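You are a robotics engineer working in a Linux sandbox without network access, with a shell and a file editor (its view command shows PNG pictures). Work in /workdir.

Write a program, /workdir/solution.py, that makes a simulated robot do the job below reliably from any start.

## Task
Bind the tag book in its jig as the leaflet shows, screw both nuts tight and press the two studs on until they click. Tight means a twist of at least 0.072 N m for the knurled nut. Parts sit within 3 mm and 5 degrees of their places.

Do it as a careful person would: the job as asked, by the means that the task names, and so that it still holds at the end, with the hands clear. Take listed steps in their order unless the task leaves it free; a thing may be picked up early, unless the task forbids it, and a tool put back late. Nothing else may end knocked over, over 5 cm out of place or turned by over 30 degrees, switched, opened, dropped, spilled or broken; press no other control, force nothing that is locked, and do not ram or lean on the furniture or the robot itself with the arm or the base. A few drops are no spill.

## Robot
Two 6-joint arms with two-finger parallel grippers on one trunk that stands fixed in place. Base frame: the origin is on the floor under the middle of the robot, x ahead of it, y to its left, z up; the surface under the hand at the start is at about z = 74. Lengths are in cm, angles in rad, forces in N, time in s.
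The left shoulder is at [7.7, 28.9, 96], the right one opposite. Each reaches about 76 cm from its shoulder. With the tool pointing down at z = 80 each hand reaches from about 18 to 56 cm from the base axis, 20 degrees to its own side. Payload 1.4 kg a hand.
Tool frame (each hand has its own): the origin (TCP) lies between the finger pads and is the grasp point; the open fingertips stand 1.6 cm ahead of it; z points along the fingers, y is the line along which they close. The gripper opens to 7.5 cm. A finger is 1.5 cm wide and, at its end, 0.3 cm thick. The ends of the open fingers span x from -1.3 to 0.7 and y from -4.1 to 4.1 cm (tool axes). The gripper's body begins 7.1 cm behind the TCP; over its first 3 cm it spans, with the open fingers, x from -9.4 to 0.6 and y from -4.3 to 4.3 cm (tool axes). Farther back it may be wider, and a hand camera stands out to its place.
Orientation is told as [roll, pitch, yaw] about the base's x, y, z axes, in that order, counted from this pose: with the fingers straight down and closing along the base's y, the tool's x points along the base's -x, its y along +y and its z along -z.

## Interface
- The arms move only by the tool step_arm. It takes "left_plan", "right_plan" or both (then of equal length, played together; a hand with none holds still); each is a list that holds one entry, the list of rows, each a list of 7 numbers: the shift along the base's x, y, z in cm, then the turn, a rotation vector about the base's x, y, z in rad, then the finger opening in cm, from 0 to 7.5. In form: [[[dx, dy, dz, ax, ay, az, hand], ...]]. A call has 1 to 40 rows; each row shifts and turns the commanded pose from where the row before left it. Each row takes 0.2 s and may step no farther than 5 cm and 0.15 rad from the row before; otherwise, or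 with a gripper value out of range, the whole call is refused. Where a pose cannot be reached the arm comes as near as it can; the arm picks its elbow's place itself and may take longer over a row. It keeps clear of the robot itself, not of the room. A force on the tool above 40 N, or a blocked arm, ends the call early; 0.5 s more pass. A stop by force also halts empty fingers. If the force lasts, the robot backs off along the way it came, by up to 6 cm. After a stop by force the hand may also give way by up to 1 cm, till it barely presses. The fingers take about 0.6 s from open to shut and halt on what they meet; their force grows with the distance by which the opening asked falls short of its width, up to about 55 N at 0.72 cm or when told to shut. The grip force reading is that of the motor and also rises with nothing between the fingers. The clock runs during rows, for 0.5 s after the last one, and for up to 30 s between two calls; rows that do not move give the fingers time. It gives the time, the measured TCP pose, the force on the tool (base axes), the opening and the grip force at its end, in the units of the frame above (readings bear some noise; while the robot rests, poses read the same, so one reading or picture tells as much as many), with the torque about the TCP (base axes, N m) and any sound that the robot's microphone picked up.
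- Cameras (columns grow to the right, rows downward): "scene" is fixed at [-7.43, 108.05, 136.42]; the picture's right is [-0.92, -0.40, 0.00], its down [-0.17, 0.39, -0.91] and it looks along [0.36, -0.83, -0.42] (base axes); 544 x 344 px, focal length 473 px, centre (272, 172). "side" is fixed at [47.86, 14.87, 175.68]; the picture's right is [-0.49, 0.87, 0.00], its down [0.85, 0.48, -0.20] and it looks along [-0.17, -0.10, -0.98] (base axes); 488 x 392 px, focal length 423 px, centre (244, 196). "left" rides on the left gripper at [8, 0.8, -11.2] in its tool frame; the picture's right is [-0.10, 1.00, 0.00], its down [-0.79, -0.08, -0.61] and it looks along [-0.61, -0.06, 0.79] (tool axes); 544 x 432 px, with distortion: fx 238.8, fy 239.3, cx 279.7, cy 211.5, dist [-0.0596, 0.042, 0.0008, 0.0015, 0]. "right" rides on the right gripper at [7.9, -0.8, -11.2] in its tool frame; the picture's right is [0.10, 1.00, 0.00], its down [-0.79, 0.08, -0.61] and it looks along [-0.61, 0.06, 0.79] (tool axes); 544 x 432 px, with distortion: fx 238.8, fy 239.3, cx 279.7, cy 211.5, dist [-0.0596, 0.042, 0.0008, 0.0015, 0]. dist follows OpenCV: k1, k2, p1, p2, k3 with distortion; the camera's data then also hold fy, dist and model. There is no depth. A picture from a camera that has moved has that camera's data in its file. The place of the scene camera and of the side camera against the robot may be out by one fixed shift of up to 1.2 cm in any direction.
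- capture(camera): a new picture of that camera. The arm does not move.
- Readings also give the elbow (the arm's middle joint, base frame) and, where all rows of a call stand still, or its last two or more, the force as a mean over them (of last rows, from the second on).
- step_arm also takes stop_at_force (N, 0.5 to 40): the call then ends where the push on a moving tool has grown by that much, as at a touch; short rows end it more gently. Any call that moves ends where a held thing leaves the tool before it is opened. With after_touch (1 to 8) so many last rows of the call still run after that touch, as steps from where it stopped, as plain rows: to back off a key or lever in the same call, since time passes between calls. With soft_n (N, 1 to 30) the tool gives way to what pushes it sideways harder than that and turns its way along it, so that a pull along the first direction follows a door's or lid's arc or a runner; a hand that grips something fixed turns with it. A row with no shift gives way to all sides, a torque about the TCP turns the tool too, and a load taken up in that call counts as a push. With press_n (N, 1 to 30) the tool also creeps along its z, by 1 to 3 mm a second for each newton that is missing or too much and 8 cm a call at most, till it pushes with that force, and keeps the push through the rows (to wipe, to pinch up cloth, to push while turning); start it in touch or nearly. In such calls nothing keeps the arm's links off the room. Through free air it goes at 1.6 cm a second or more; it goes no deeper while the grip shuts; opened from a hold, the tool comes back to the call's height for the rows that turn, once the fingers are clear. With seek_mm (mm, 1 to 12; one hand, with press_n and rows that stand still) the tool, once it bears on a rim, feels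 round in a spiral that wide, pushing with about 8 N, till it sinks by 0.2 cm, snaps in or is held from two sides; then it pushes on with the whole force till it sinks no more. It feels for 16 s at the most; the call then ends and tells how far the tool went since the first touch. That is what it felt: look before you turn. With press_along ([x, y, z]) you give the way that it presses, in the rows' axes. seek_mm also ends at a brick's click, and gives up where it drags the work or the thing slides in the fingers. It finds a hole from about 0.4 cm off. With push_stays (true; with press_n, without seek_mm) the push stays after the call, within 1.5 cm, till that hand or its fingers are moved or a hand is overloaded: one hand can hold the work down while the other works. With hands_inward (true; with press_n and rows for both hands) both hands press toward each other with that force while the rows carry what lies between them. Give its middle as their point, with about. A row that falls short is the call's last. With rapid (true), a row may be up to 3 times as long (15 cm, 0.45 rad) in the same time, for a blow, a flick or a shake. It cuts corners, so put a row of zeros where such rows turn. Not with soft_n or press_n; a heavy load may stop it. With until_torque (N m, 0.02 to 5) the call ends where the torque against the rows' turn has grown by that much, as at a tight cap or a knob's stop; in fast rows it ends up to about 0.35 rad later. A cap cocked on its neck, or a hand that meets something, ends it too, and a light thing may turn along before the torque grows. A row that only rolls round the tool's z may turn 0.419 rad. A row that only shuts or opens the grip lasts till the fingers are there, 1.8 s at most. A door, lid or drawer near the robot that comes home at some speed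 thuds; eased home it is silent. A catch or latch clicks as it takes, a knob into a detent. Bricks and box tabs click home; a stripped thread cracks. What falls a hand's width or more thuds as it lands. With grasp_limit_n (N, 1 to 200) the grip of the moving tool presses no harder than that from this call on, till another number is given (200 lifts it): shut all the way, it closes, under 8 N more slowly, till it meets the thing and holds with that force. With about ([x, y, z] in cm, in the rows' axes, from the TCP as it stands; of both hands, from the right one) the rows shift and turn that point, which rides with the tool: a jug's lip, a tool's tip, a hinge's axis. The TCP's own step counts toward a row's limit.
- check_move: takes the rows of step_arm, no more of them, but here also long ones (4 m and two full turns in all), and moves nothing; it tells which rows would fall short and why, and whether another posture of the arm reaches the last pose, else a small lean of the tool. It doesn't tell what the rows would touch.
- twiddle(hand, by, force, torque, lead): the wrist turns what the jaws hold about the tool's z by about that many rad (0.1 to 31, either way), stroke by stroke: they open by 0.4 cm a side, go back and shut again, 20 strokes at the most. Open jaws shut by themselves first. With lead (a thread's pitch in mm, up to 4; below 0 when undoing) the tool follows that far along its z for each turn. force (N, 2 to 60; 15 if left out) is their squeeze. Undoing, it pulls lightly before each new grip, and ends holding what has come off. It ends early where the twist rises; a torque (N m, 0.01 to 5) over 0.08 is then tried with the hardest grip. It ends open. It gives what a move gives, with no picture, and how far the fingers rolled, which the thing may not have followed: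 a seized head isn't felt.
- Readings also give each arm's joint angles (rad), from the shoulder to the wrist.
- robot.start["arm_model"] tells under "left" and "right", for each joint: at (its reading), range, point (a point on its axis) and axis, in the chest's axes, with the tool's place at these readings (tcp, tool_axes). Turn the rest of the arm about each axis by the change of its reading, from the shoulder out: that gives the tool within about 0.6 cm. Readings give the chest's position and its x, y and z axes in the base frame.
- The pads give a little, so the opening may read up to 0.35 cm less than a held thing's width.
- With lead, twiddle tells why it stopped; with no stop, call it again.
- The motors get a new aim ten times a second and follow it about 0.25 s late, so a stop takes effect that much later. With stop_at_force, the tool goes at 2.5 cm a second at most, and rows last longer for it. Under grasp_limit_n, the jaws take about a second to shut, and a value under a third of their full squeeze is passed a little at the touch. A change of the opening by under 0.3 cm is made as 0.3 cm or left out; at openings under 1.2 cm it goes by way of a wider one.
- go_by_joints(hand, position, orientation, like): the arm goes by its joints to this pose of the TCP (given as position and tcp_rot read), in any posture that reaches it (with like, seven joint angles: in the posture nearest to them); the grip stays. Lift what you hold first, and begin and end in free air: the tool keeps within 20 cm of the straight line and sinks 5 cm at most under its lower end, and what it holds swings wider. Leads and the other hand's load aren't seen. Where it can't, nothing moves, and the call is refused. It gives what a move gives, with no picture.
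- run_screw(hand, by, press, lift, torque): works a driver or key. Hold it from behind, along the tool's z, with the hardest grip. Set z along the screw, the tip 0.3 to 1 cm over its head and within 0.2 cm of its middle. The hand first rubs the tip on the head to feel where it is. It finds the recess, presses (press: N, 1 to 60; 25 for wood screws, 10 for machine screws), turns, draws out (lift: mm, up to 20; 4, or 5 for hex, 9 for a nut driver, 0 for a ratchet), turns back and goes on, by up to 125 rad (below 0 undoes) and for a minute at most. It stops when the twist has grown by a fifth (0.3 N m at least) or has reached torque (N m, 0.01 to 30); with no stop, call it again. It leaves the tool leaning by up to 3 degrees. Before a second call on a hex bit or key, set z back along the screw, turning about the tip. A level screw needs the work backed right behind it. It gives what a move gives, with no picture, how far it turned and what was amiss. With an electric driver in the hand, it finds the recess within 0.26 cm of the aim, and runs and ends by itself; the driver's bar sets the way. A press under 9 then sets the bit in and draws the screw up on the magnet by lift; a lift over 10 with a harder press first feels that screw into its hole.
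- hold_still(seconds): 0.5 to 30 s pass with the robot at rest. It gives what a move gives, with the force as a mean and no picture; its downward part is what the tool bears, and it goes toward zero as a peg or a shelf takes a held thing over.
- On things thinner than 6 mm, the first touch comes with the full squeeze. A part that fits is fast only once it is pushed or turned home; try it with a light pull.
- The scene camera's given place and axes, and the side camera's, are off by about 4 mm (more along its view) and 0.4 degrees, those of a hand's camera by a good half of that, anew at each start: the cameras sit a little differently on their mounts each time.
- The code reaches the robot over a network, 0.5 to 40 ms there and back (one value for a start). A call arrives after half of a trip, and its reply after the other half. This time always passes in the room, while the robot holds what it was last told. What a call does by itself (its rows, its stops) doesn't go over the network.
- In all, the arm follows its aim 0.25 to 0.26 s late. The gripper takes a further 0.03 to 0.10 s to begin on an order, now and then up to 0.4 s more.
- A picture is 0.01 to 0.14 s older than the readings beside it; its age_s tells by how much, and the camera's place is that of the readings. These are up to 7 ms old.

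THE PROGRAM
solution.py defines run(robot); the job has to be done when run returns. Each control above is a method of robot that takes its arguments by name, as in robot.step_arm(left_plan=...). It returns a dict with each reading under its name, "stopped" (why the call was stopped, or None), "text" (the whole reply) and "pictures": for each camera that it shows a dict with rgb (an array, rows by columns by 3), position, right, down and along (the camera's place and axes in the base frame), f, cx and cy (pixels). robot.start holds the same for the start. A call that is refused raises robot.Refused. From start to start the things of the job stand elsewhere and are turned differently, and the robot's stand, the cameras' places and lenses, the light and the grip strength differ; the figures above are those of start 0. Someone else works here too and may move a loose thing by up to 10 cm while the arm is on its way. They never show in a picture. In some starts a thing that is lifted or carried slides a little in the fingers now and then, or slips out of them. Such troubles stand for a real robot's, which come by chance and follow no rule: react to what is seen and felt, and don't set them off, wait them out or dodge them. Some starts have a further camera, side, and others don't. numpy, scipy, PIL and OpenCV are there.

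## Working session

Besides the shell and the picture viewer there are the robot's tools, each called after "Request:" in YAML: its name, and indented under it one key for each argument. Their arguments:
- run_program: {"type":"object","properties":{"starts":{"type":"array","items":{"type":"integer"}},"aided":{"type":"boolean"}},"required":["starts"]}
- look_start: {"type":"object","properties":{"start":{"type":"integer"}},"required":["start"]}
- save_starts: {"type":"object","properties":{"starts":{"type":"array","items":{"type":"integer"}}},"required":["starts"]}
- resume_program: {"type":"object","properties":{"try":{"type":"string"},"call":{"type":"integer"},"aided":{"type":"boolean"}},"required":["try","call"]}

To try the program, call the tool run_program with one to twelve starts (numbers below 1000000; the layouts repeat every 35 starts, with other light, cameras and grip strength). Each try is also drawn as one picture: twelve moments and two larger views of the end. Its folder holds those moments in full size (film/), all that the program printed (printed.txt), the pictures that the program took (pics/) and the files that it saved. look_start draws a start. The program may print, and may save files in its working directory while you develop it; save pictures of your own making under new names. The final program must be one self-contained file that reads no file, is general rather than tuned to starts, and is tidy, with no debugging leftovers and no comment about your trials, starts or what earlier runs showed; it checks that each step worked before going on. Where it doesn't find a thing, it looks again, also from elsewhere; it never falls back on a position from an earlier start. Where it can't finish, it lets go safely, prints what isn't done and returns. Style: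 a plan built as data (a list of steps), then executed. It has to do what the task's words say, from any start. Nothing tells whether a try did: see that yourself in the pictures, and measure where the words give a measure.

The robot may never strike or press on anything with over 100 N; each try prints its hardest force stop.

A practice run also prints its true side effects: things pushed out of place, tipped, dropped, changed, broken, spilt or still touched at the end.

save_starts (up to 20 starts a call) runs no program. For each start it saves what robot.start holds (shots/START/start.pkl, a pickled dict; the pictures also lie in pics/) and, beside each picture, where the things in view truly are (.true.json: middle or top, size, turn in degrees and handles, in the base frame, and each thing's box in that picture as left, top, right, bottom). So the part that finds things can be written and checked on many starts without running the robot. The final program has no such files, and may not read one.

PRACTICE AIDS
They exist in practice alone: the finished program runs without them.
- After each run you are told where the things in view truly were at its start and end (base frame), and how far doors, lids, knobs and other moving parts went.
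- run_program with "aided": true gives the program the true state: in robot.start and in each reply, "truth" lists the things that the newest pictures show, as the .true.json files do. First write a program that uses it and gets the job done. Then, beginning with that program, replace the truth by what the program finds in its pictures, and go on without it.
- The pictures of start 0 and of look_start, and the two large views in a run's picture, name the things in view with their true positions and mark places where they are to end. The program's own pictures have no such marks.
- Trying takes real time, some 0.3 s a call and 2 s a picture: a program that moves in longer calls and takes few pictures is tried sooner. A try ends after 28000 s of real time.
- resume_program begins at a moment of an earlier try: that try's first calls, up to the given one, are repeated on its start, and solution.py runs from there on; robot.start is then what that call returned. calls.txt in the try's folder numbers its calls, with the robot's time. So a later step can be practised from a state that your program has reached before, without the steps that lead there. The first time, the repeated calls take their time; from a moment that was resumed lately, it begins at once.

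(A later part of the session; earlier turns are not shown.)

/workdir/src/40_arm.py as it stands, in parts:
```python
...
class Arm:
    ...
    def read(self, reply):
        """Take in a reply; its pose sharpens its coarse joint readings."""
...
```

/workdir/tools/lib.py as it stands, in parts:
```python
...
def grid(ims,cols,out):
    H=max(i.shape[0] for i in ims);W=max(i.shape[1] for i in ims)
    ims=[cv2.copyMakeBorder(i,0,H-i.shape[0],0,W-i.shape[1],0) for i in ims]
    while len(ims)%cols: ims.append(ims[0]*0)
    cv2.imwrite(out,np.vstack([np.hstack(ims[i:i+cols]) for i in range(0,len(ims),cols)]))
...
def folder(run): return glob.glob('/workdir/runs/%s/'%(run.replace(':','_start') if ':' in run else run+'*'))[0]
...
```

Request:
run_program:
  starts: [1000,1001,1002,1003,1004,1005,1006,1007,1008,1009,1010,1011]
  aided: false

```text
start 1000: the program ran to its end; ended at 1483 s after 844 calls; force stops 0; side effects: none; picture: runs/039_start1000/film.png
truly, at the start (base frame, cm): spacer bar middle [56.0, 31.7, 75.0], turned -94.0 degrees; pink page middle [56.0, 20.5, 76.0], turned -90.0 degrees; spacer bar middle [46.8, -39.7, 75.0], turned -91.0 degrees; cream page middle [46.8, -28.5, 76.0], turned -90.0 degrees; spacer bar middle [46.8, 31.7, 75.0], turned -88.0 degrees; gold page middle [46.8, 20.5, 76.0], turned -90.0 degrees; spacer bar middle [56.0, -39.7, 75.0], turned -85.0 degrees; teal front cover middle [56.0, -28.5, 75.9], turned -90.0 degrees; knurled nut middle [62.0, 17.5, 75.3], turned -90.0 degrees; knurled nut middle [62.0, -25.5, 75.3], turned -90.0 degrees; red rose stud middle [62.7, 24.0, 75.6], turned -90.0 degrees; blue jewel stud middle [62.5, -32.0, 75.3], turned -90.0 degrees; page tray middle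 [53.0, 24.5, 74.7], turned -90.0 degrees; cover tray middle [53.0, -32.5, 74.7], turned -90.0 degrees
truly, at the end (base frame, cm): spacer bar middle [57.0, 1.3, 77.3], turned 91.0 degrees; pink page middle [57.1, -4.0, 77.1], turned -89.0 degrees; spacer bar middle [57.0, 1.3, 79.5], turned -89.0 degrees; cream page middle [57.1, -4.0, 78.2], turned -89.0 degrees; spacer bar middle [57.0, 1.3, 78.4], turned -89.0 degrees; gold page middle [57.1, -4.0, 79.3], turned -89.0 degrees; spacer bar middle [57.0, 1.3, 76.2], turned 90.0 degrees; teal front cover middle [57.1, -4.0, 80.3], turned -90.0 degrees; knurled nut middle [55.1, 1.3, 80.9], turned -117.0 degrees; knurled nut middle [58.9, 1.3, 80.9], turned -56.0 degrees; red rose stud middle [57.1, -3.6, 81.2], turned -133.0 degrees; blue jewel stud middle [57.1, -8.0, 80.9], turned -64.0 degrees; cover tray middle [53.0, -32.5, 74.7], turned -90.0 degrees; page tray middle [53.0, 24.5, 74.7], turned -90.0 degrees; back cover middle [57.0, -4.0, 78.2], turned -90.0 degrees; binding jig middle [57.0, -4.0, 74.8], turned -90.0 degrees
The book is bound.

start 1001: the program ran to its end; ended at 1362 s after 742 calls; force stops 0; side effects: none; picture: runs/039_start1001/film.png
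truly, at the start (base frame, cm): spacer bar middle [41.8, 40.3, 75.0], turned -85.0 degrees; pink page middle [43.5, 29.3, 76.0], turned -81.0 degrees; spacer bar middle [29.9, -26.8, 75.0], turned -108.0 degrees; cream page middle [33.2, -16.1, 76.0], turned -107.0 degrees; spacer bar middle [32.7, 38.9, 75.0], turned -79.0 degrees; gold page middle [34.4, 27.8, 76.0], turned -81.0 degrees; spacer bar middle [38.7, -29.5, 75.0], turned -102.0 degrees; teal front cover middle [42.0, -18.8, 75.9], turned -107.0 degrees; knurled nut middle [49.9, 27.2, 75.3], turned -81.0 degrees; knurled nut middle [48.6, -17.7, 75.3], turned -107.0 degrees; red rose stud middle [49.6, 33.8, 75.6], turned -81.0 degrees; blue jewel stud middle [47.2, -24.0, 75.3], turned -107.0 degrees; page tray middle [39.9, 32.7, 74.7], turned -81.0 degrees; cover tray middle [38.0, -21.7, 74.7], turned -107.0 degrees; back cover middle [42.0, 6.0, 78.2], turned -90.0 degrees; binding jig middle [42.0, 6.0, 74.8], turned -90.0 degrees
truly, at the end (base frame, cm): spacer bar middle [42.1, 11.3, 77.3], turned -89.0 degrees; pink page middle [42.2, 6.0, 77.1], turned -89.0 degrees; spacer bar middle [42.0, 11.3, 76.2], turned -89.0 degrees; cream page middle [42.1, 6.0, 78.2], turned -89.0 degrees; spacer bar middle [42.1, 11.3, 78.4], turned -89.0 degrees; gold page middle [42.2, 6.0, 79.3], turned -89.0 degrees; spacer bar middle [42.1, 11.3, 79.5], turned 91.0 degrees; teal front cover middle [42.1, 6.0, 80.3], turned -90.0 degrees; knurled nut middle [43.9, 11.3, 80.9], turned -87.0 degrees; knurled nut middle [40.1, 11.3, 80.9], turned -36.0 degrees; red rose stud middle [42.1, 6.3, 81.2], turned -121.0 degrees; blue jewel stud middle [42.1, 2.0, 80.9], turned -49.0 degrees; cover tray middle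 [38.0, -21.7, 74.7], turned -107.0 degrees; page tray middle [39.9, 32.7, 74.7], turned -81.0 degrees; pink t-shirt middle [56.5, 60.7, 76.2], its own corners (two of the hem, then the upper outer ends) [[58.8, 55.7, 74.3], [55.9, 61.1, 74.2], [62.7, 64.0, 74.1], [45.0, 56.3, 74.1]], the middle of its top edge [53.0, 65.3, 74.2], 22% lying open; back cover middle [42.0, 6.0, 78.2], turned -90.0 degrees
The book is bound.

start 1002: the program ran to its end; ended at 1382 s after 753 calls; force stops 0; side effects: none; picture: runs/039_start1002/film.png
truly, at the start (base frame, cm): spacer bar middle [39.1, 39.2, 75.0], turned -84.0 degrees; pink page middle [41.0, 28.2, 76.0], turned -80.0 degrees; spacer bar middle [33.0, -26.9, 75.0], turned -86.0 degrees; cream page middle [32.0, -15.7, 76.0], turned -85.0 degrees; spacer bar middle [30.1, 37.7, 75.0], turned -78.0 degrees; gold page middle [31.9, 26.6, 76.0], turned -80.0 degrees; spacer bar middle [42.2, -26.0, 75.0], turned -80.0 degrees; teal front cover middle [41.1, -14.9, 75.9], turned -85.0 degrees; knurled nut middle [47.4, 26.2, 75.3], turned -80.0 degrees; knurled nut middle [46.8, -11.4, 75.3], turned -85.0 degrees; red rose stud middle [47.0, 32.7, 75.6], turned -80.0 degrees; blue jewel stud middle [47.9, -17.8, 75.3], turned -85.0 degrees; back cover middle [42.0, 6.0, 78.2], turned -90.0 degrees; binding jig middle [42.0, 6.0, 74.8], turned -90.0 degrees; cover tray middle [38.5, -19.1, 74.7], turned -85.0 degrees; page tray middle [37.4, 31.6, 74.7], turned -80.0 degrees
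truly, at the end (base frame, cm): spacer bar middle [42.1, 11.3, 78.4], turned -90.0 degrees; pink page middle [42.0, 6.0, 77.1], turned -90.0 degrees; spacer bar middle [42.1, 11.3, 77.3], turned -90.0 degrees; cream page middle [42.0, 6.0, 78.2], turned -90.0 degrees; spacer bar middle [42.1, 11.3, 79.5], turned -90.0 degrees; gold page middle [42.0, 6.0, 79.3], turned -90.0 degrees; spacer bar middle [42.1, 11.3, 76.2], turned -90.0 degrees; teal front cover middle [42.1, 6.0, 80.3], turned -90.0 degrees; knurled nut middle [43.9, 11.3, 80.9], turned -78.0 degrees; knurled nut middle [40.1, 11.3, 80.9], turned -15.0 degrees; red rose stud middle [42.1, 6.3, 81.2], turned -119.0 degrees; blue jewel stud middle [42.1, 2.0, 80.9], turned -34.0 degrees; page tray middle [37.4, 31.6, 74.7], turned -80.0 degrees; cover tray middle [38.5, -19.1, 74.7], turned -85.0 degrees; pink t-shirt middle [56.5, 60.7, 76.2], its own corners (two of the hem, then the upper outer ends) [[58.8, 55.6, 74.3], [55.9, 61.1, 74.2], [62.7, 63.9, 74.1], [45.0, 56.3, 74.1]], the middle of its top edge [53.0, 65.2, 74.2], 22% lying open; back cover middle [42.0, 6.0, 78.2], turned -90.0 degrees
The book is bound.

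start 1003: the program ran to its end; ended at 1425 s after 765 calls; force stops 0; side effects: none; picture: runs/039_start1003/film.png
truly, at the start (base frame, cm): spacer bar middle [47.0, 45.5, 75.0], turned -91.0 degrees; pink page middle [47.5, 34.3, 76.0], turned -87.0 degrees; spacer bar middle [38.7, -22.3, 75.0], turned -90.0 degrees; cream page middle [38.5, -11.1, 76.0], turned -89.0 degrees; spacer bar middle [37.8, 45.1, 75.0], turned -85.0 degrees; gold page middle [38.3, 33.9, 76.0], turned -87.0 degrees; spacer bar middle [47.9, -22.1, 75.0], turned -84.0 degrees; teal front cover middle [47.7, -10.9, 75.9], turned -89.0 degrees; knurled nut middle [53.6, 31.6, 75.3], turned -87.0 degrees; knurled nut middle [53.7, -7.8, 75.3], turned -89.0 degrees; red rose stud middle [54.0, 38.2, 75.6], turned -87.0 degrees; blue jewel stud middle [54.3, -14.3, 75.3], turned -89.0 degrees; cover tray middle [44.8, -15.0, 74.7], turned -89.0 degrees; back cover middle [47.0, 11.0, 78.2], turned -90.0 degrees; binding jig middle [47.0, 11.0, 74.8], turned -90.0 degrees; page tray middle [44.3, 38.2, 74.7], turned -87.0 degrees
truly, at the end (base frame, cm): spacer bar middle [47.0, 16.3, 77.3], turned 90.0 degrees; pink page middle [47.0, 11.0, 77.1], turned -90.0 degrees; spacer bar middle [47.1, 16.4, 79.5], turned -90.0 degrees; cream page middle [47.0, 11.0, 78.2], turned -90.0 degrees; spacer bar middle [47.1, 16.3, 78.4], turned 90.0 degrees; gold page middle [47.1, 11.0, 79.3], turned -90.0 degrees; spacer bar middle [47.1, 16.3, 76.2], turned -90.0 degrees; teal front cover middle [47.1, 11.0, 80.3], turned -90.0 degrees; knurled nut middle [48.9, 16.3, 80.9], turned -94.0 degrees; knurled nut middle [45.1, 16.3, 80.9], turned -15.0 degrees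; red rose stud middle [47.1, 11.4, 81.2], turned -123.0 degrees; blue jewel stud middle [47.1, 7.0, 80.9], turned -19.0 degrees; page tray middle [44.3, 38.2, 74.7], turned -87.0 degrees; cover tray middle [44.8, -15.0, 74.7], turned -89.0 degrees; back cover middle [47.0, 11.0, 78.2], turned -90.0 degrees; binding jig middle [47.0, 11.0, 74.8], turned -90.0 degrees
The book is bound.

start 1004: the program ran to its end; ended at 1411 s after 769 calls; force stops 0; side effects: none; picture: runs/039_start1004/film.png
truly, at the start (base frame, cm): spacer bar middle [47.9, 39.8, 75.0], turned -89.0 degrees; pink page middle [49.0, 28.6, 76.0], turned -85.0 degrees; spacer bar middle [34.6, -26.1, 75.0], turned -105.0 degrees; cream page middle [37.3, -15.2, 76.0], turned -104.0 degrees; spacer bar middle [38.8, 39.0, 75.0], turned -83.0 degrees; gold page middle [39.8, 27.8, 76.0], turned -85.0 degrees; spacer bar middle [43.5, -28.4, 75.0], turned -99.0 degrees; teal front cover middle [46.3, -17.5, 75.9], turned -104.0 degrees; knurled nut middle [55.2, 26.2, 75.3], turned -85.0 degrees; knurled nut middle [52.8, -16.1, 75.3], turned -104.0 degrees; red rose stud middle [55.3, 32.7, 75.6], turned -85.0 degrees; blue jewel stud middle [51.7, -22.5, 75.3], turned -104.0 degrees; back cover middle [47.0, 6.0, 78.2], turned -90.0 degrees; binding jig middle [47.0, 6.0, 74.8], turned -90.0 degrees; page tray middle [45.6, 32.3, 74.7], turned -85.0 degrees; cover tray middle [42.4, -20.6, 74.7], turned -104.0 degrees
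truly, at the end (base frame, cm): spacer bar middle [47.0, 11.3, 76.2], turned -89.0 degrees; pink page middle [47.1, 6.0, 77.1], turned -89.0 degrees; spacer bar middle [47.1, 11.3, 77.3], turned -89.0 degrees; cream page middle [47.1, 6.0, 78.2], turned -90.0 degrees; spacer bar middle [47.1, 11.3, 78.4], turned -89.0 degrees; gold page middle [47.1, 6.0, 79.3], turned -90.0 degrees; spacer bar middle [47.0, 11.3, 79.5], turned 90.0 degrees; teal front cover middle [47.1, 6.0, 80.3], turned -90.0 degrees; knurled nut middle [48.9, 11.3, 80.9], turned -75.0 degrees; knurled nut middle [45.1, 11.3, 80.9], turned -36.0 degrees; red rose stud middle [47.1, 6.4, 81.2], turned -119.0 degrees; blue jewel stud middle [47.1, 2.0, 80.9], turned -55.0 degrees; cover tray middle [42.4, -20.6, 74.7], turned -104.0 degrees; page tray middle [45.6, 32.3, 74.7], turned -85.0 degrees; pink t-shirt middle [61.5, 60.7, 76.2], its own corners (two of the hem, then the upper outer ends) [[63.8, 55.6, 74.3], [60.9, 61.1, 74.2], [67.7, 63.9, 74.1], [50.0, 56.3, 74.1]], the middle of its top edge [58.0, 65.2, 74.2], 22% lying open; back cover middle [47.0, 6.0, 78.2], turned -90.0 degrees
The book is bound.

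start 1005: the program ran to its end; ended at 1380 s after 750 calls; force stops 0; side effects: none; picture: runs/039_start1005/film.png
truly, at the start (base frame, cm): spacer bar middle [51.5, 41.4, 75.0], turned -91.0 degrees; pink page middle [51.9, 30.2, 76.0], turned -87.0 degrees; spacer bar middle [42.0, -29.3, 75.0], turned -93.0 degrees; cream page middle [42.4, -18.1, 76.0], turned -92.0 degrees; spacer bar middle [42.3, 41.0, 75.0], turned -85.0 degrees; gold page middle [42.8, 29.8, 76.0], turned -87.0 degrees; spacer bar middle [51.2, -29.6, 75.0], turned -87.0 degrees; teal front cover middle [51.6, -18.4, 75.9], turned -92.0 degrees; knurled nut middle [58.1, 27.4, 75.3], turned -87.0 degrees; knurled nut middle [57.7, -15.6, 75.3], turned -92.0 degrees; red rose stud middle [58.4, 34.0, 75.6], turned -87.0 degrees; blue jewel stud middle [58.0, -22.1, 75.3], turned -92.0 degrees; page tray middle [48.8, 34.0, 74.7], turned -87.0 degrees; cover tray middle [48.5, -22.3, 74.7], turned -92.0 degrees
truly, at the end (base frame, cm): spacer bar middle [52.0, 11.3, 77.3], turned -89.0 degrees; pink page middle [52.1, 6.0, 77.1], turned -89.0 degrees; spacer bar middle [52.1, 11.3, 79.5], turned -90.0 degrees; cream page middle [52.1, 6.0, 78.2], turned -89.0 degrees; spacer bar middle [52.1, 11.3, 78.4], turned -89.0 degrees; gold page middle [52.2, 6.0, 79.3], turned -89.0 degrees; spacer bar middle [52.1, 11.3, 76.2], turned -89.0 degrees; teal front cover middle [52.1, 6.0, 80.3], turned -90.0 degrees; knurled nut middle [54.0, 11.3, 80.9], turned -89.0 degrees; knurled nut middle [50.2, 11.3, 80.9], turned -37.0 degrees; red rose stud middle [52.1, 6.4, 81.2], turned -120.0 degrees; blue jewel stud middle [52.1, 2.0, 80.9], turned -47.0 degrees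; cover tray middle [48.5, -22.3, 74.7], turned -92.0 degrees; page tray middle [48.8, 34.0, 74.7], turned -87.0 degrees
The book is bound.

start 1006: the program ran to its end; ended at 1336 s after 732 calls; force stops 0; side effects: none; picture: runs/039_start1006/film.png
truly, at the start (base frame, cm): spacer bar middle [47.9, 40.2, 75.0], turned -93.0 degrees; pink page middle [48.1, 29.0, 76.0], turned -89.0 degrees; spacer bar middle [36.7, -30.3, 75.0], turned -90.0 degrees; cream page middle [36.4, -19.1, 76.0], turned -89.0 degrees; spacer bar middle [38.7, 40.0, 75.0], turned -87.0 degrees; gold page middle [38.9, 28.8, 76.0], turned -89.0 degrees; spacer bar middle [45.9, -30.1, 75.0], turned -84.0 degrees; teal front cover middle [45.6, -18.9, 75.9], turned -89.0 degrees; knurled nut middle [54.2, 26.1, 75.3], turned -89.0 degrees; knurled nut middle [51.6, -15.8, 75.3], turned -89.0 degrees; red rose stud middle [54.7, 32.6, 75.6], turned -89.0 degrees; blue jewel stud middle [52.2, -22.2, 75.3], turned -89.0 degrees; back cover middle [47.0, 6.0, 78.2], turned -90.0 degrees; binding jig middle [47.0, 6.0, 74.8], turned -90.0 degrees; cover tray middle [42.7, -23.0, 74.7], turned -89.0 degrees; page tray middle [45.0, 32.9, 74.7], turned -89.0 degrees
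truly, at the end (base frame, cm): spacer bar middle [47.1, 11.3, 78.4], turned -90.0 degrees; pink page middle [47.1, 6.0, 77.1], turned -90.0 degrees; spacer bar middle [47.0, 11.3, 76.2], turned -90.0 degrees; cream page middle [47.0, 6.0, 78.2], turned -90.0 degrees; spacer bar middle [47.1, 11.3, 79.5], turned -90.0 degrees; gold page middle [47.0, 6.0, 79.3], turned -90.0 degrees; spacer bar middle [47.1, 11.3, 77.3], turned -90.0 degrees; teal front cover middle [47.1, 6.0, 80.3], turned -89.0 degrees; knurled nut middle [45.1, 11.3, 80.9], turned -101.0 degrees; knurled nut middle [48.9, 11.3, 80.9], turned -22.0 degrees; red rose stud middle [47.1, 6.3, 81.2], turned -123.0 degrees; blue jewel stud middle [47.2, 2.0, 80.9], turned -38.0 degrees; cover tray middle [42.8, -23.0, 74.7], turned -89.0 degrees; page tray middle [45.0, 32.9, 74.7], turned -89.0 degrees; pink t-shirt middle [61.5, 60.7, 76.2], its own corners (two of the hem, then the upper outer ends) [[63.8, 55.7, 74.3], [60.9, 61.1, 74.2], [67.7, 64.0, 74.1], [50.0, 56.3, 74.1]], the middle of its top edge [58.0, 65.3, 74.2], 22% lying open; back cover middle [47.0, 6.0, 78.2], turned -90.0 degrees
The book is bound.

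start 1007: the program ran to its end; ended at 1539 s after 865 calls; force stops 0; side effects: none; picture: runs/039_start1007/film.png
truly, at the start (base frame, cm): spacer bar middle [49.9, 25.4, 75.0], turned -82.0 degrees; pink page middle [52.3, 14.4, 76.0], turned -78.0 degrees; spacer bar middle [42.4, -42.8, 75.0], turned -94.0 degrees; cream page middle [42.9, -31.6, 76.0], turned -93.0 degrees; spacer bar middle [40.9, 23.5, 75.0], turned -76.0 degrees; gold page middle [43.3, 12.5, 76.0], turned -78.0 degrees; spacer bar middle [51.6, -43.2, 75.0], turned -88.0 degrees; teal front cover middle [52.1, -32.1, 75.9], turned -93.0 degrees; knurled nut middle [58.7, 12.7, 75.3], turned -78.0 degrees; knurled nut middle [58.3, -29.4, 75.3], turned -93.0 degrees; red rose stud middle [58.0, 19.2, 75.6], turned -78.0 degrees; blue jewel stud middle [58.5, -35.9, 75.3], turned -93.0 degrees; cover tray middle [48.9, -35.9, 74.7], turned -93.0 degrees; page tray middle [48.5, 17.7, 74.7], turned -78.0 degrees; back cover middle [52.0, -9.0, 78.2], turned -90.0 degrees; binding jig middle [52.0, -9.0, 74.8], turned -90.0 degrees
truly, at the end (base frame, cm): spacer bar middle [51.9, -3.6, 77.3], turned -90.0 degrees; pink page middle [52.0, -8.9, 77.1], turned -90.0 degrees; spacer bar middle [51.9, -3.6, 78.4], turned 90.0 degrees; cream page middle [52.0, -8.9, 78.2], turned -90.0 degrees; spacer bar middle [52.0, -3.6, 79.5], turned -90.0 degrees; gold page middle [52.0, -8.9, 79.3], turned -90.0 degrees; spacer bar middle [51.9, -3.6, 76.2], turned -90.0 degrees; teal front cover middle [52.0, -8.9, 80.3], turned -90.0 degrees; knurled nut middle [53.8, -3.7, 80.9], turned -105.0 degrees; knurled nut middle [50.0, -3.7, 80.9], turned -52.0 degrees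; red rose stud middle [52.0, -8.6, 81.2], turned -122.0 degrees; cover tray middle [48.9, -35.9, 74.7], turned -93.0 degrees; back cover middle [51.9, -9.0, 78.2], turned -90.0 degrees; binding jig middle [51.9, -9.0, 74.8], turned -90.0 degrees; page tray middle [48.5, 17.7, 74.7], turned -78.0 degrees; pink t-shirt middle [66.5, 45.7, 76.2], its own corners (two of the hem, then the upper outer ends) [[68.8, 40.7, 74.3], [65.9, 46.1, 74.2], [72.7, 49.0, 74.1], [55.0, 41.3, 74.1]], the middle of its top edge [63.0, 50.3, 74.2], 22% lying open
The book is bound.

start 1008: the program ran to its end; ended at 1314 s after 702 calls; force stops 0; side effects: none; picture: runs/039_start1008/film.png
truly, at the start (base frame, cm): spacer bar middle [47.7, 42.2, 75.0], turned -94.0 degrees; pink page middle [47.7, 31.0, 76.0], turned -90.0 degrees; spacer bar middle [36.0, -29.2, 75.0], turned -96.0 degrees; cream page middle [37.1, -18.0, 76.0], turned -95.0 degrees; spacer bar middle [38.5, 42.2, 75.0], turned -88.0 degrees; gold page middle [38.5, 31.0, 76.0], turned -90.0 degrees; spacer bar middle [45.2, -30.0, 75.0], turned -90.0 degrees; teal front cover middle [46.2, -18.9, 75.9], turned -95.0 degrees; knurled nut middle [53.7, 28.0, 75.3], turned -90.0 degrees; knurled nut middle [52.5, -16.4, 75.3], turned -95.0 degrees; red rose stud middle [54.3, 34.6, 75.6], turned -90.0 degrees; blue jewel stud middle [52.4, -22.9, 75.3], turned -95.0 degrees; cover tray middle [42.9, -22.6, 74.7], turned -95.0 degrees; page tray middle [44.7, 35.0, 74.7], turned -90.0 degrees; back cover middle [47.0, 6.0, 78.2], turned -90.0 degrees; binding jig middle [47.0, 6.0, 74.8], turned -90.0 degrees
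truly, at the end (base frame, cm): spacer bar middle [47.0, 11.3, 78.4], turned 90.0 degrees; pink page middle [47.0, 6.0, 77.1], turned -90.0 degrees; spacer bar middle [47.0, 11.3, 77.3], turned 90.0 degrees; cream page middle [47.0, 6.0, 78.2], turned -90.0 degrees; spacer bar middle [47.1, 11.3, 79.5], turned 90.0 degrees; gold page middle [47.1, 6.0, 79.3], turned -90.0 degrees; spacer bar middle [47.0, 11.3, 76.2], turned -90.0 degrees; teal front cover middle [47.1, 6.0, 80.3], turned -90.0 degrees; knurled nut middle [48.9, 11.3, 80.9], turned -82.0 degrees; knurled nut middle [45.1, 11.3, 80.9], turned -47.0 degrees; red rose stud middle [47.1, 6.4, 81.2], turned -126.0 degrees; blue jewel stud middle [47.1, 2.0, 80.9], turned -45.0 degrees; cover tray middle [42.9, -22.6, 74.7], turned -95.0 degrees; page tray middle [44.7, 35.0, 74.7], turned -90.0 degrees; pink t-shirt middle [61.5, 60.7, 76.2], its own corners (two of the hem, then the upper outer ends) [[63.8, 55.6, 74.3], [60.9, 61.1, 74.2], [67.7, 63.9, 74.1], [50.0, 56.3, 74.1]], the middle of its top edge [58.0, 65.2, 74.2], 22% lying open; back cover middle [47.0, 6.0, 78.2], turned -90.0 degrees
The book is bound.

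start 1009: the program ran to its end; ended at 1874 s after 1091 calls; force stops 0; side effects: none; picture: runs/039_start1009/film.png
truly, at the start (base frame, cm): spacer bar middle [55.9, 27.9, 75.0], turned -87.0 degrees; pink page middle [57.3, 16.8, 76.0], turned -83.0 degrees; spacer bar middle [46.3, -39.3, 75.0], turned -98.0 degrees; cream page middle [47.7, -28.2, 76.0], turned -97.0 degrees; spacer bar middle [46.8, 26.8, 75.0], turned -81.0 degrees; gold page middle [48.2, 15.7, 76.0], turned -83.0 degrees; spacer bar middle [55.5, -40.4, 75.0], turned -92.0 degrees; teal front cover middle [56.9, -29.3, 75.9], turned -97.0 degrees; knurled nut middle [63.6, 14.5, 75.3], turned -83.0 degrees; knurled nut middle [63.2, -27.1, 75.3], turned -97.0 degrees; red rose stud middle [63.5, 21.1, 75.6], turned -83.0 degrees; blue jewel stud middle [62.9, -33.6, 75.3], turned -97.0 degrees; cover tray middle [53.4, -32.9, 74.7], turned -97.0 degrees; page tray middle [53.8, 20.4, 74.7], turned -83.0 degrees; back cover middle [57.0, -4.0, 78.2], turned -90.0 degrees; binding jig middle [57.0, -4.0, 74.8], turned -90.0 degrees
truly, at the end (base frame, cm): spacer bar middle [57.1, 1.3, 77.3], turned -90.0 degrees; pink page middle [57.0, -3.9, 77.1], turned -90.0 degrees; spacer bar middle [57.1, 1.4, 78.4], turned 91.0 degrees; cream page middle [57.1, -3.9, 78.2], turned -89.0 degrees; spacer bar middle [57.1, 1.4, 79.5], turned -88.0 degrees; gold page middle [57.2, -3.9, 79.3], turned -89.0 degrees; spacer bar middle [57.0, 1.4, 76.2], turned 90.0 degrees; teal front cover middle [57.2, -4.0, 80.3], turned -89.0 degrees; knurled nut middle [55.1, 1.4, 80.9], turned -116.0 degrees; knurled nut middle [58.9, 1.4, 80.9], turned -63.0 degrees; red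 rose stud middle [57.2, -3.6, 81.2], turned -121.0 degrees; blue jewel stud middle [57.3, -8.0, 80.9], turned -69.0 degrees; cover tray middle [53.4, -32.9, 74.7], turned -97.0 degrees; page tray middle [53.8, 20.4, 74.7], turned -83.0 degrees; back cover middle [57.0, -3.9, 78.2], turned -90.0 degrees; binding jig middle [57.0, -4.0, 74.8], turned -90.0 degrees
While trying to thread the fourth spacer bar: the spacer bar does not sit where it should
The book is bound.

start 1010: the program ran to its end; ended at 2099 s after 1295 calls; force stops 0; side effects: none; picture: runs/039_start1010/film.png
truly, at the start (base frame, cm): spacer bar middle [46.8, 32.4, 75.0], turned -93.0 degrees; pink page middle [46.9, 21.2, 76.0], turned -89.0 degrees; spacer bar middle [35.8, -33.0, 75.0], turned -105.0 degrees; cream page middle [38.5, -22.1, 76.0], turned -104.0 degrees; spacer bar middle [37.6, 32.3, 75.0], turned -87.0 degrees; gold page middle [37.7, 21.1, 76.0], turned -89.0 degrees; spacer bar middle [44.7, -35.2, 75.0], turned -99.0 degrees; teal front cover middle [47.5, -24.4, 75.9], turned -104.0 degrees; knurled nut middle [52.9, 18.3, 75.3], turned -89.0 degrees; knurled nut middle [54.0, -22.9, 75.3], turned -104.0 degrees; red rose stud middle [53.5, 24.8, 75.6], turned -89.0 degrees; blue jewel stud middle [52.9, -29.3, 75.3], turned -104.0 degrees; cover tray middle [43.6, -27.5, 74.7], turned -104.0 degrees; page tray middle [43.8, 25.2, 74.7], turned -89.0 degrees; back cover middle [47.0, 1.0, 78.2], turned -90.0 degrees; binding jig middle [47.0, 1.0, 74.8], turned -90.0 degrees
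truly, at the end (base frame, cm): spacer bar middle [47.1, 6.3, 77.3], turned -89.0 degrees; pink page middle [47.2, 1.0, 77.1], turned -89.0 degrees; spacer bar middle [47.0, 6.3, 78.4], turned 91.0 degrees; cream page middle [47.0, 1.0, 78.2], turned -90.0 degrees; spacer bar middle [47.1, 6.3, 79.5], turned -90.0 degrees; gold page middle [47.1, 1.0, 79.3], turned -90.0 degrees; spacer bar middle [47.1, 6.3, 76.2], turned 91.0 degrees; teal front cover middle [47.2, 1.1, 80.3], turned -89.0 degrees; knurled nut middle [45.2, 6.3, 80.9], turned -85.0 degrees; knurled nut middle [49.0, 6.3, 80.9], turned -25.0 degrees; red rose stud middle [47.1, 1.4, 81.2], turned -117.0 degrees; blue jewel stud middle [47.2, -2.9, 80.9], turned -71.0 degrees; cover tray middle [43.6, -27.5, 74.7], turned -104.0 degrees; page tray middle [43.8, 25.2, 74.7], turned -89.0 degrees; pink t-shirt middle [61.5, 55.7, 76.2], its own corners (two of the hem, then the upper outer ends) [[63.8, 50.6, 74.3], [60.9, 56.1, 74.2], [67.7, 58.9, 74.1], [50.0, 51.3, 74.1]], the middle of its top edge [58.0, 60.2, 74.2], 22% lying open; back cover middle [47.0, 1.0, 78.2], turned -90.0 degrees
While trying to thread the pink page: the left arm stopped: stopped in row 6 (left hand): the held thing left the tool; the commanded pose is now the measured one
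While trying to press on the jewel stud: the jewel stud does not sit where it should
While trying to press on the jewel stud: no jewel stud is to be seen
While trying to press on the jewel stud: no jewel stud is to be seen
While trying to press on the jewel stud: no jewel stud is to be seen
While trying to press on the jewel stud: no jewel stud is to be seen
While trying to press on the jewel stud: no jewel stud is to be seen
While trying to press on the jewel stud: no jewel stud is to be seen
While trying to press on the jewel stud: no jewel stud is to be seen
Not done: press on the jewel stud; take the hands clear

start 1011: the program ran to its end; ended at 1475 s after 787 calls; force stops 0; side effects: none; picture: runs/039_start1011/film.png
truly, at the start (base frame, cm): spacer bar middle [49.3, 35.8, 75.0], turned -78.0 degrees; pink page middle [52.3, 25.0, 76.0], turned -74.0 degrees; spacer bar middle [41.7, -32.3, 75.0], turned -98.0 degrees; cream page middle [43.0, -21.2, 76.0], turned -97.0 degrees; spacer bar middle [40.4, 33.3, 75.0], turned -72.0 degrees; gold page middle [43.4, 22.5, 76.0], turned -74.0 degrees; spacer bar middle [50.8, -33.4, 75.0], turned -92.0 degrees; teal front cover middle [52.2, -22.3, 75.9], turned -97.0 degrees; knurled nut middle [58.9, 23.7, 75.3], turned -74.0 degrees; knurled nut middle [58.5, -20.0, 75.3], turned -97.0 degrees; red rose stud middle [57.8, 30.2, 75.6], turned -74.0 degrees; blue jewel stud middle [58.2, -26.6, 75.3], turned -97.0 degrees; cover tray middle [48.7, -25.9, 74.7], turned -97.0 degrees; page tray middle [48.3, 28.1, 74.7], turned -74.0 degrees; back cover middle [52.0, 1.0, 78.2], turned -90.0 degrees; binding jig middle [52.0, 1.0, 74.8], turned -90.0 degrees
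truly, at the end (base frame, cm): spacer bar middle [52.0, 6.3, 77.3], turned -90.0 degrees; pink page middle [52.0, 1.0, 77.1], turned -90.0 degrees; spacer bar middle [52.1, 6.3, 79.5], turned 90.0 degrees; cream page middle [52.0, 1.0, 78.2], turned -90.0 degrees; spacer bar middle [52.1, 6.3, 76.2], turned -90.0 degrees; gold page middle [52.0, 1.0, 79.3], turned -90.0 degrees; spacer bar middle [52.0, 6.3, 78.4], turned -90.0 degrees; teal front cover middle [52.1, 1.0, 80.3], turned -90.0 degrees; knurled nut middle [53.9, 6.3, 80.9], turned -144.0 degrees; knurled nut middle [50.1, 6.3, 80.9], turned -75.0 degrees; red rose stud middle [52.1, 1.4, 81.2], turned -106.0 degrees; blue jewel stud middle [52.1, -3.0, 80.9], turned -70.0 degrees; cover tray middle [48.7, -25.9, 74.7], turned -97.0 degrees; page tray middle [48.3, 28.1, 74.7], turned -74.0 degrees; back cover middle [52.0, 1.0, 78.2], turned -90.0 degrees; binding jig middle [52.0, 1.0, 74.8], turned -90.0 degrees
The book is bound.
```

```bash
cd /workdir && cp solution.py old/solution039.py && cp -r src old/src039 && ls runs/039_start1007 runs/039_start1007/film && tail -n 25 runs/039_start1007/calls.txt | cut -c1-220; ls runs/039_start1007/pics | tail -n 8; ls runs/039_start1010/pics | grep png | wc -l
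```

```text
runs/039_start1007:
calls.txt
film
film.png
pics
printed.txt
solution.py

runs/039_start1007/film:
00_0s.png
01_54s.png
02_94s.png
03_157s.png
04_249s.png
05_353s.png
06_541s.png
07_706s.png
08_873s.png
09_1075s.png
10_1259s.png
11_1539s.png
841 1509.4 s step_arm
842 1509.4 s capture
843 1511.7 s step_arm
844 1511.8 s capture
845 1513.8 s step_arm
846 1515.8 s step_arm
847 1517.5 s step_arm
848 1520.4 s step_arm
849 1521.7 s step_arm
850 1521.7 s capture
851 1523.3 s step_arm
852 1524.6 s step_arm
853 1525.9 s step_arm
854 1527.2 s step_arm
855 1528.2 s step_arm
856 1529.3 s step_arm
857 1530.8 s step_arm
858 1532.2 s step_arm
859 1532.2 s capture
860 1533.0 s step_arm
861 1533.9 s step_arm
862 1534.6 s step_arm
863 1535.5 s step_arm
864 1538.6 s step_arm
865 1539.4 s step_arm
905_right.json
905_right.png
907_right.json
907_right.png
913_right.json
913_right.png
922_right.json
922_right.png
350
```

View /workdir/runs/039_start1007/film.png

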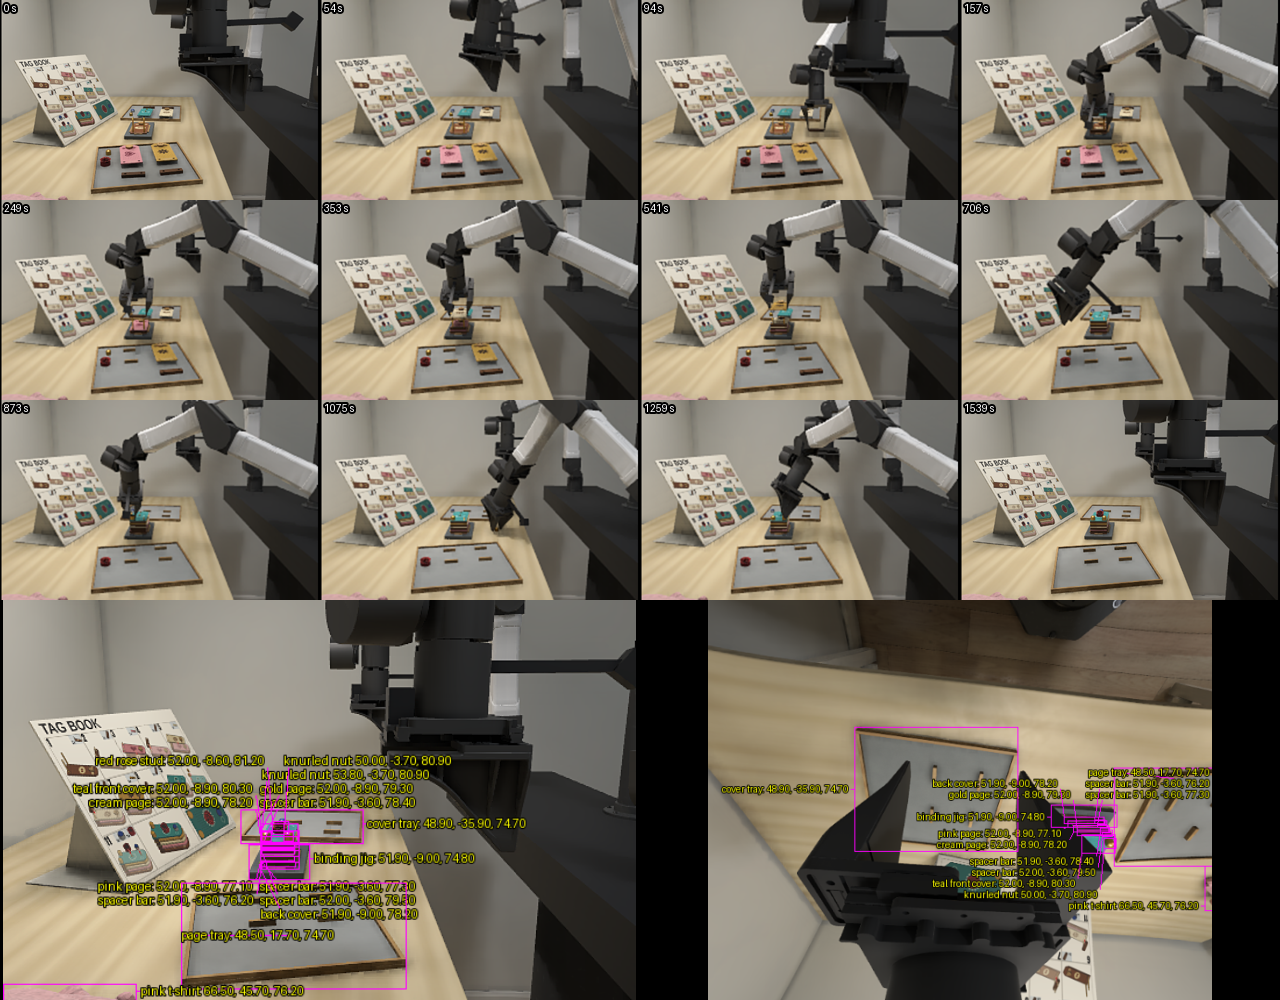

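View /workdir/runs/039_start1010/film.png

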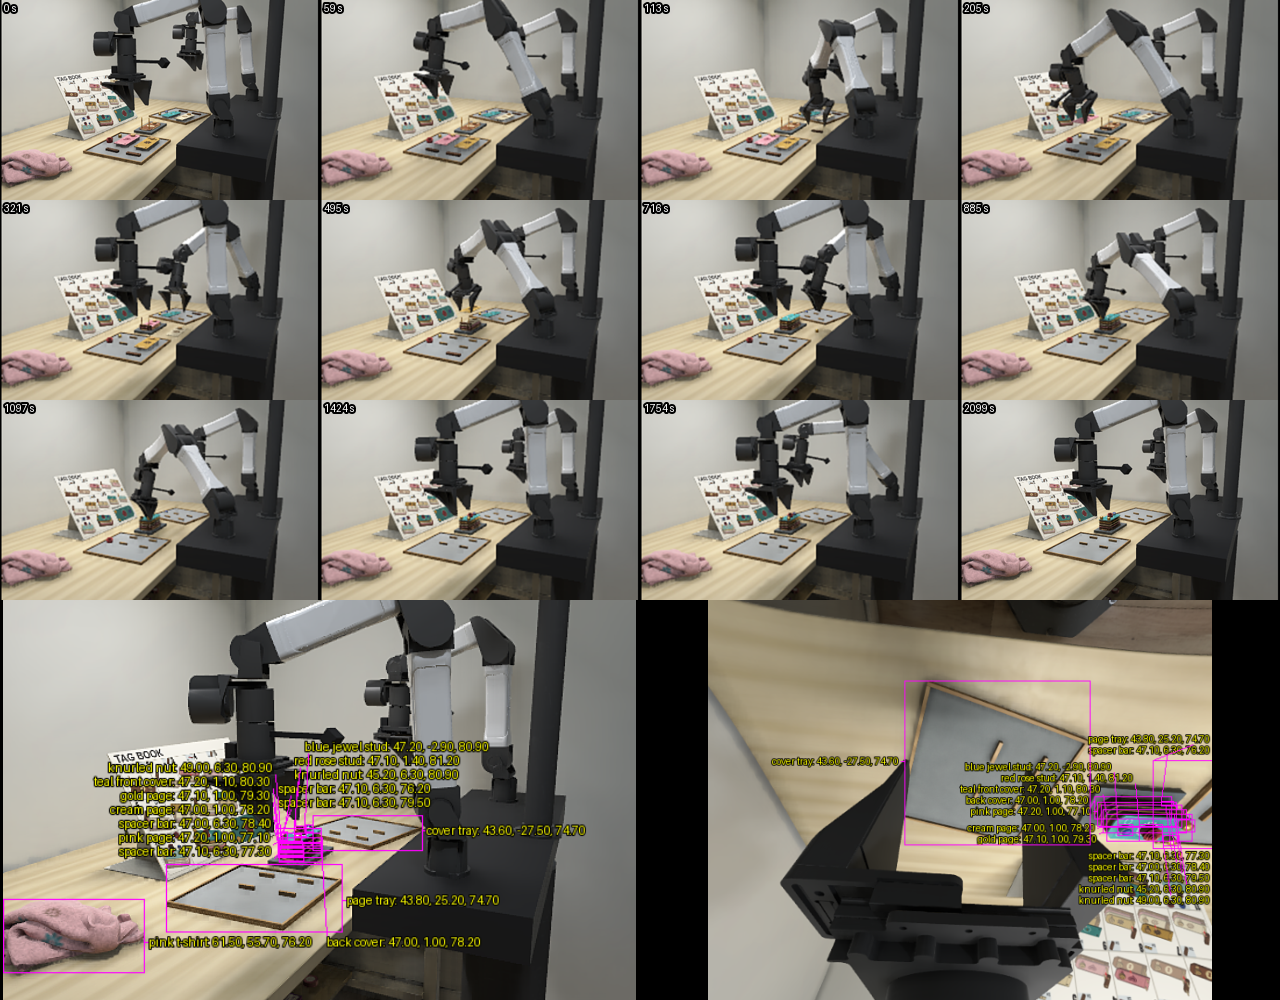

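```bash
cd /workdir/tools && grep -n "" ../runs/039_start1010/calls.txt | awk '$2>1225 && $2<1460' | grep capture | tr '\n' ';' | cut -c1-1500; echo; python3 - <<'EOF'
from lib import *
def caps(run):
    d=folder(run); c=[l.split() for l in open(d+'calls.txt') if l.split()[-1:]==['capture']]
    fs=sorted((f for f in glob.glob(d+'pics/*.png') if not f.split('/')[-1].startswith('000')),key=lambda f:int(f.split('/')[-1].split('_')[0]))
    print(len(c),len(fs)); return list(zip(c,fs[len(fs)-len(c):]))
a=caps('039:1007'); b=caps('039:1010')
print([(c[0],c[1],f.split('/')[-1]) for c,f in b if 1230<float(c[1])<1450])
EOF
```

```text
657:657 1243.3 s capture;660:660 1248.5 s capture;664:664 1254.4 s capture;672:672 1267.0 s capture;678:678 1274.9 s capture;681:681 1278.5 s capture;683:683 1281.8 s capture;685:685 1283.5 s capture;697:697 1303.8 s capture;706:706 1314.7 s capture;711:711 1325.3 s capture;717:717 1334.1 s capture;721:721 1338.5 s capture;724:724 1342.2 s capture;726:726 1345.4 s capture;728:728 1347.2 s capture;736:736 1359.1 s capture;745:745 1370.0 s capture;751:751 1376.3 s capture;753:753 1379.4 s capture;755:755 1381.8 s capture;757:757 1385.0 s capture;759:759 1386.9 s capture;761:761 1389.3 s capture;763:763 1391.5 s capture;765:765 1395.0 s capture;767:767 1397.0 s capture;771:771 1403.1 s capture;773:773 1405.5 s capture;775:775 1408.7 s capture;777:777 1410.6 s capture;779:779 1413.0 s capture;781:781 1415.2 s capture;783:783 1418.8 s capture;785:785 1421.1 s capture;789:789 1427.0 s capture;791:791 1429.5 s capture;793:793 1432.8 s capture;795:795 1434.6 s capture;797:797 1437.0 s capture;799:799 1439.2 s capture;801:801 1442.6 s capture;803:803 1445.1 s capture;807:807 1451.5 s capture;809:809 1454.2 s capture;811:811 1457.4 s capture;813:813 1459.2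 s capture;

121 121
346 346
[('657', '1243.3', '716_left.png'), ('660', '1248.5', '719_left.png'), ('664', '1254.4', '723_left.png'), ('672', '1267.0', '731_left.png'), ('678', '1274.9', '737_left.png'), ('681', '1278.5', '740_left.png'), ('683', '1281.8', '742_left.png'), ('685', '1283.5', '745_left.png'), ('697', '1303.8', '757_left.png'), ('706', '1314.7', '766_left.png'), ('711', '1325.3', '771_right.png'), ('717', '1334.1', '777_right.png'), ('721', '1338.5', '781_right.png'), ('724', '1342.2', '784_right.png'), ('726', '1345.4', '786_right.png'), ('728', '1347.2', '788_right.png'), ('736', '1359.1', '797_right.png'), ('745', '1370.0', '806_right.png'), ('751', '1376.3', '812_right.png'), ('753', '1379.4', '814_right.png'), ('755', '1381.8', '816_right.png'), ('757', '1385.0', '818_right.png'), ('759', '1386.9', '820_right.png'), ('761', '1389.3', '822_right.png'), ('763', '1391.5', '824_right.png'), ('765', '1395.0', '826_right.png'), ('767', '1397.0', '828_right.png'), ('771', '1403.1', '832_left.png'), ('773', '1405.5', '834_left.png'), ('775', '1408.7', '836_left.png'), ('777', '1410.6', '838_left.png'), ('779', '1413.0', '840_left.png'), ('781', '1415.2', '842_left.png'), ('783', '1418.8', '844_left.png'), ('785', '1421.1', '846_left.png'), ('789', '1427.0', '851_right.png'), ('791', '1429.5', '853_right.png'), ('793', '1432.8', '855_right.png'), ('795', '1434.6', '857_right.png'), ('797', '1437.0', '859_right.png'), ('799', '1439.2', '861_right.png'), ('801', '1442.6', '863_right.png'), ('803', '1445.1', '865_right.png')]
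```

```bash
cd /workdir/tools && python3 - <<'EOF'
from lib import *
fs=[folder('039:1007')+'pics/913_right.png',folder('039:1007')+'pics/922_right.png',folder('039:1010')+'pics/797_right.png',folder('039:1010')+'pics/806_right.png']
ims=[]
for f in fs:
    im=cv2.imread(f)[40:340,100:460][::-1,::-1]; im=cv2.resize(im,None,fx=2,fy=2,interpolation=cv2.INTER_CUBIC); cv2.putText(im,f.split('start')[1],(4,20),0,.6,(0,0,255),2); ims.append(im)
grid(ims,2,'/tmp/j.png')
print(open(fs[3].replace('.png','.json')).read()[:900])
EOF
```

```text
{"position": [36.96, -11.32, 96.09], "right": [-0.6604, 0.7509, -0.0052], "down": [0.4693, 0.4181, 0.7778], "along": [0.5863, 0.5112, -0.6285], "f": 238.8, "cx": 279.7, "cy": 211.5, "fy": 239.3, "dist": [-0.0596, 0.042, 0.0008, 0.0015, 0], "model": "radial", "age_s": 0.023}
```

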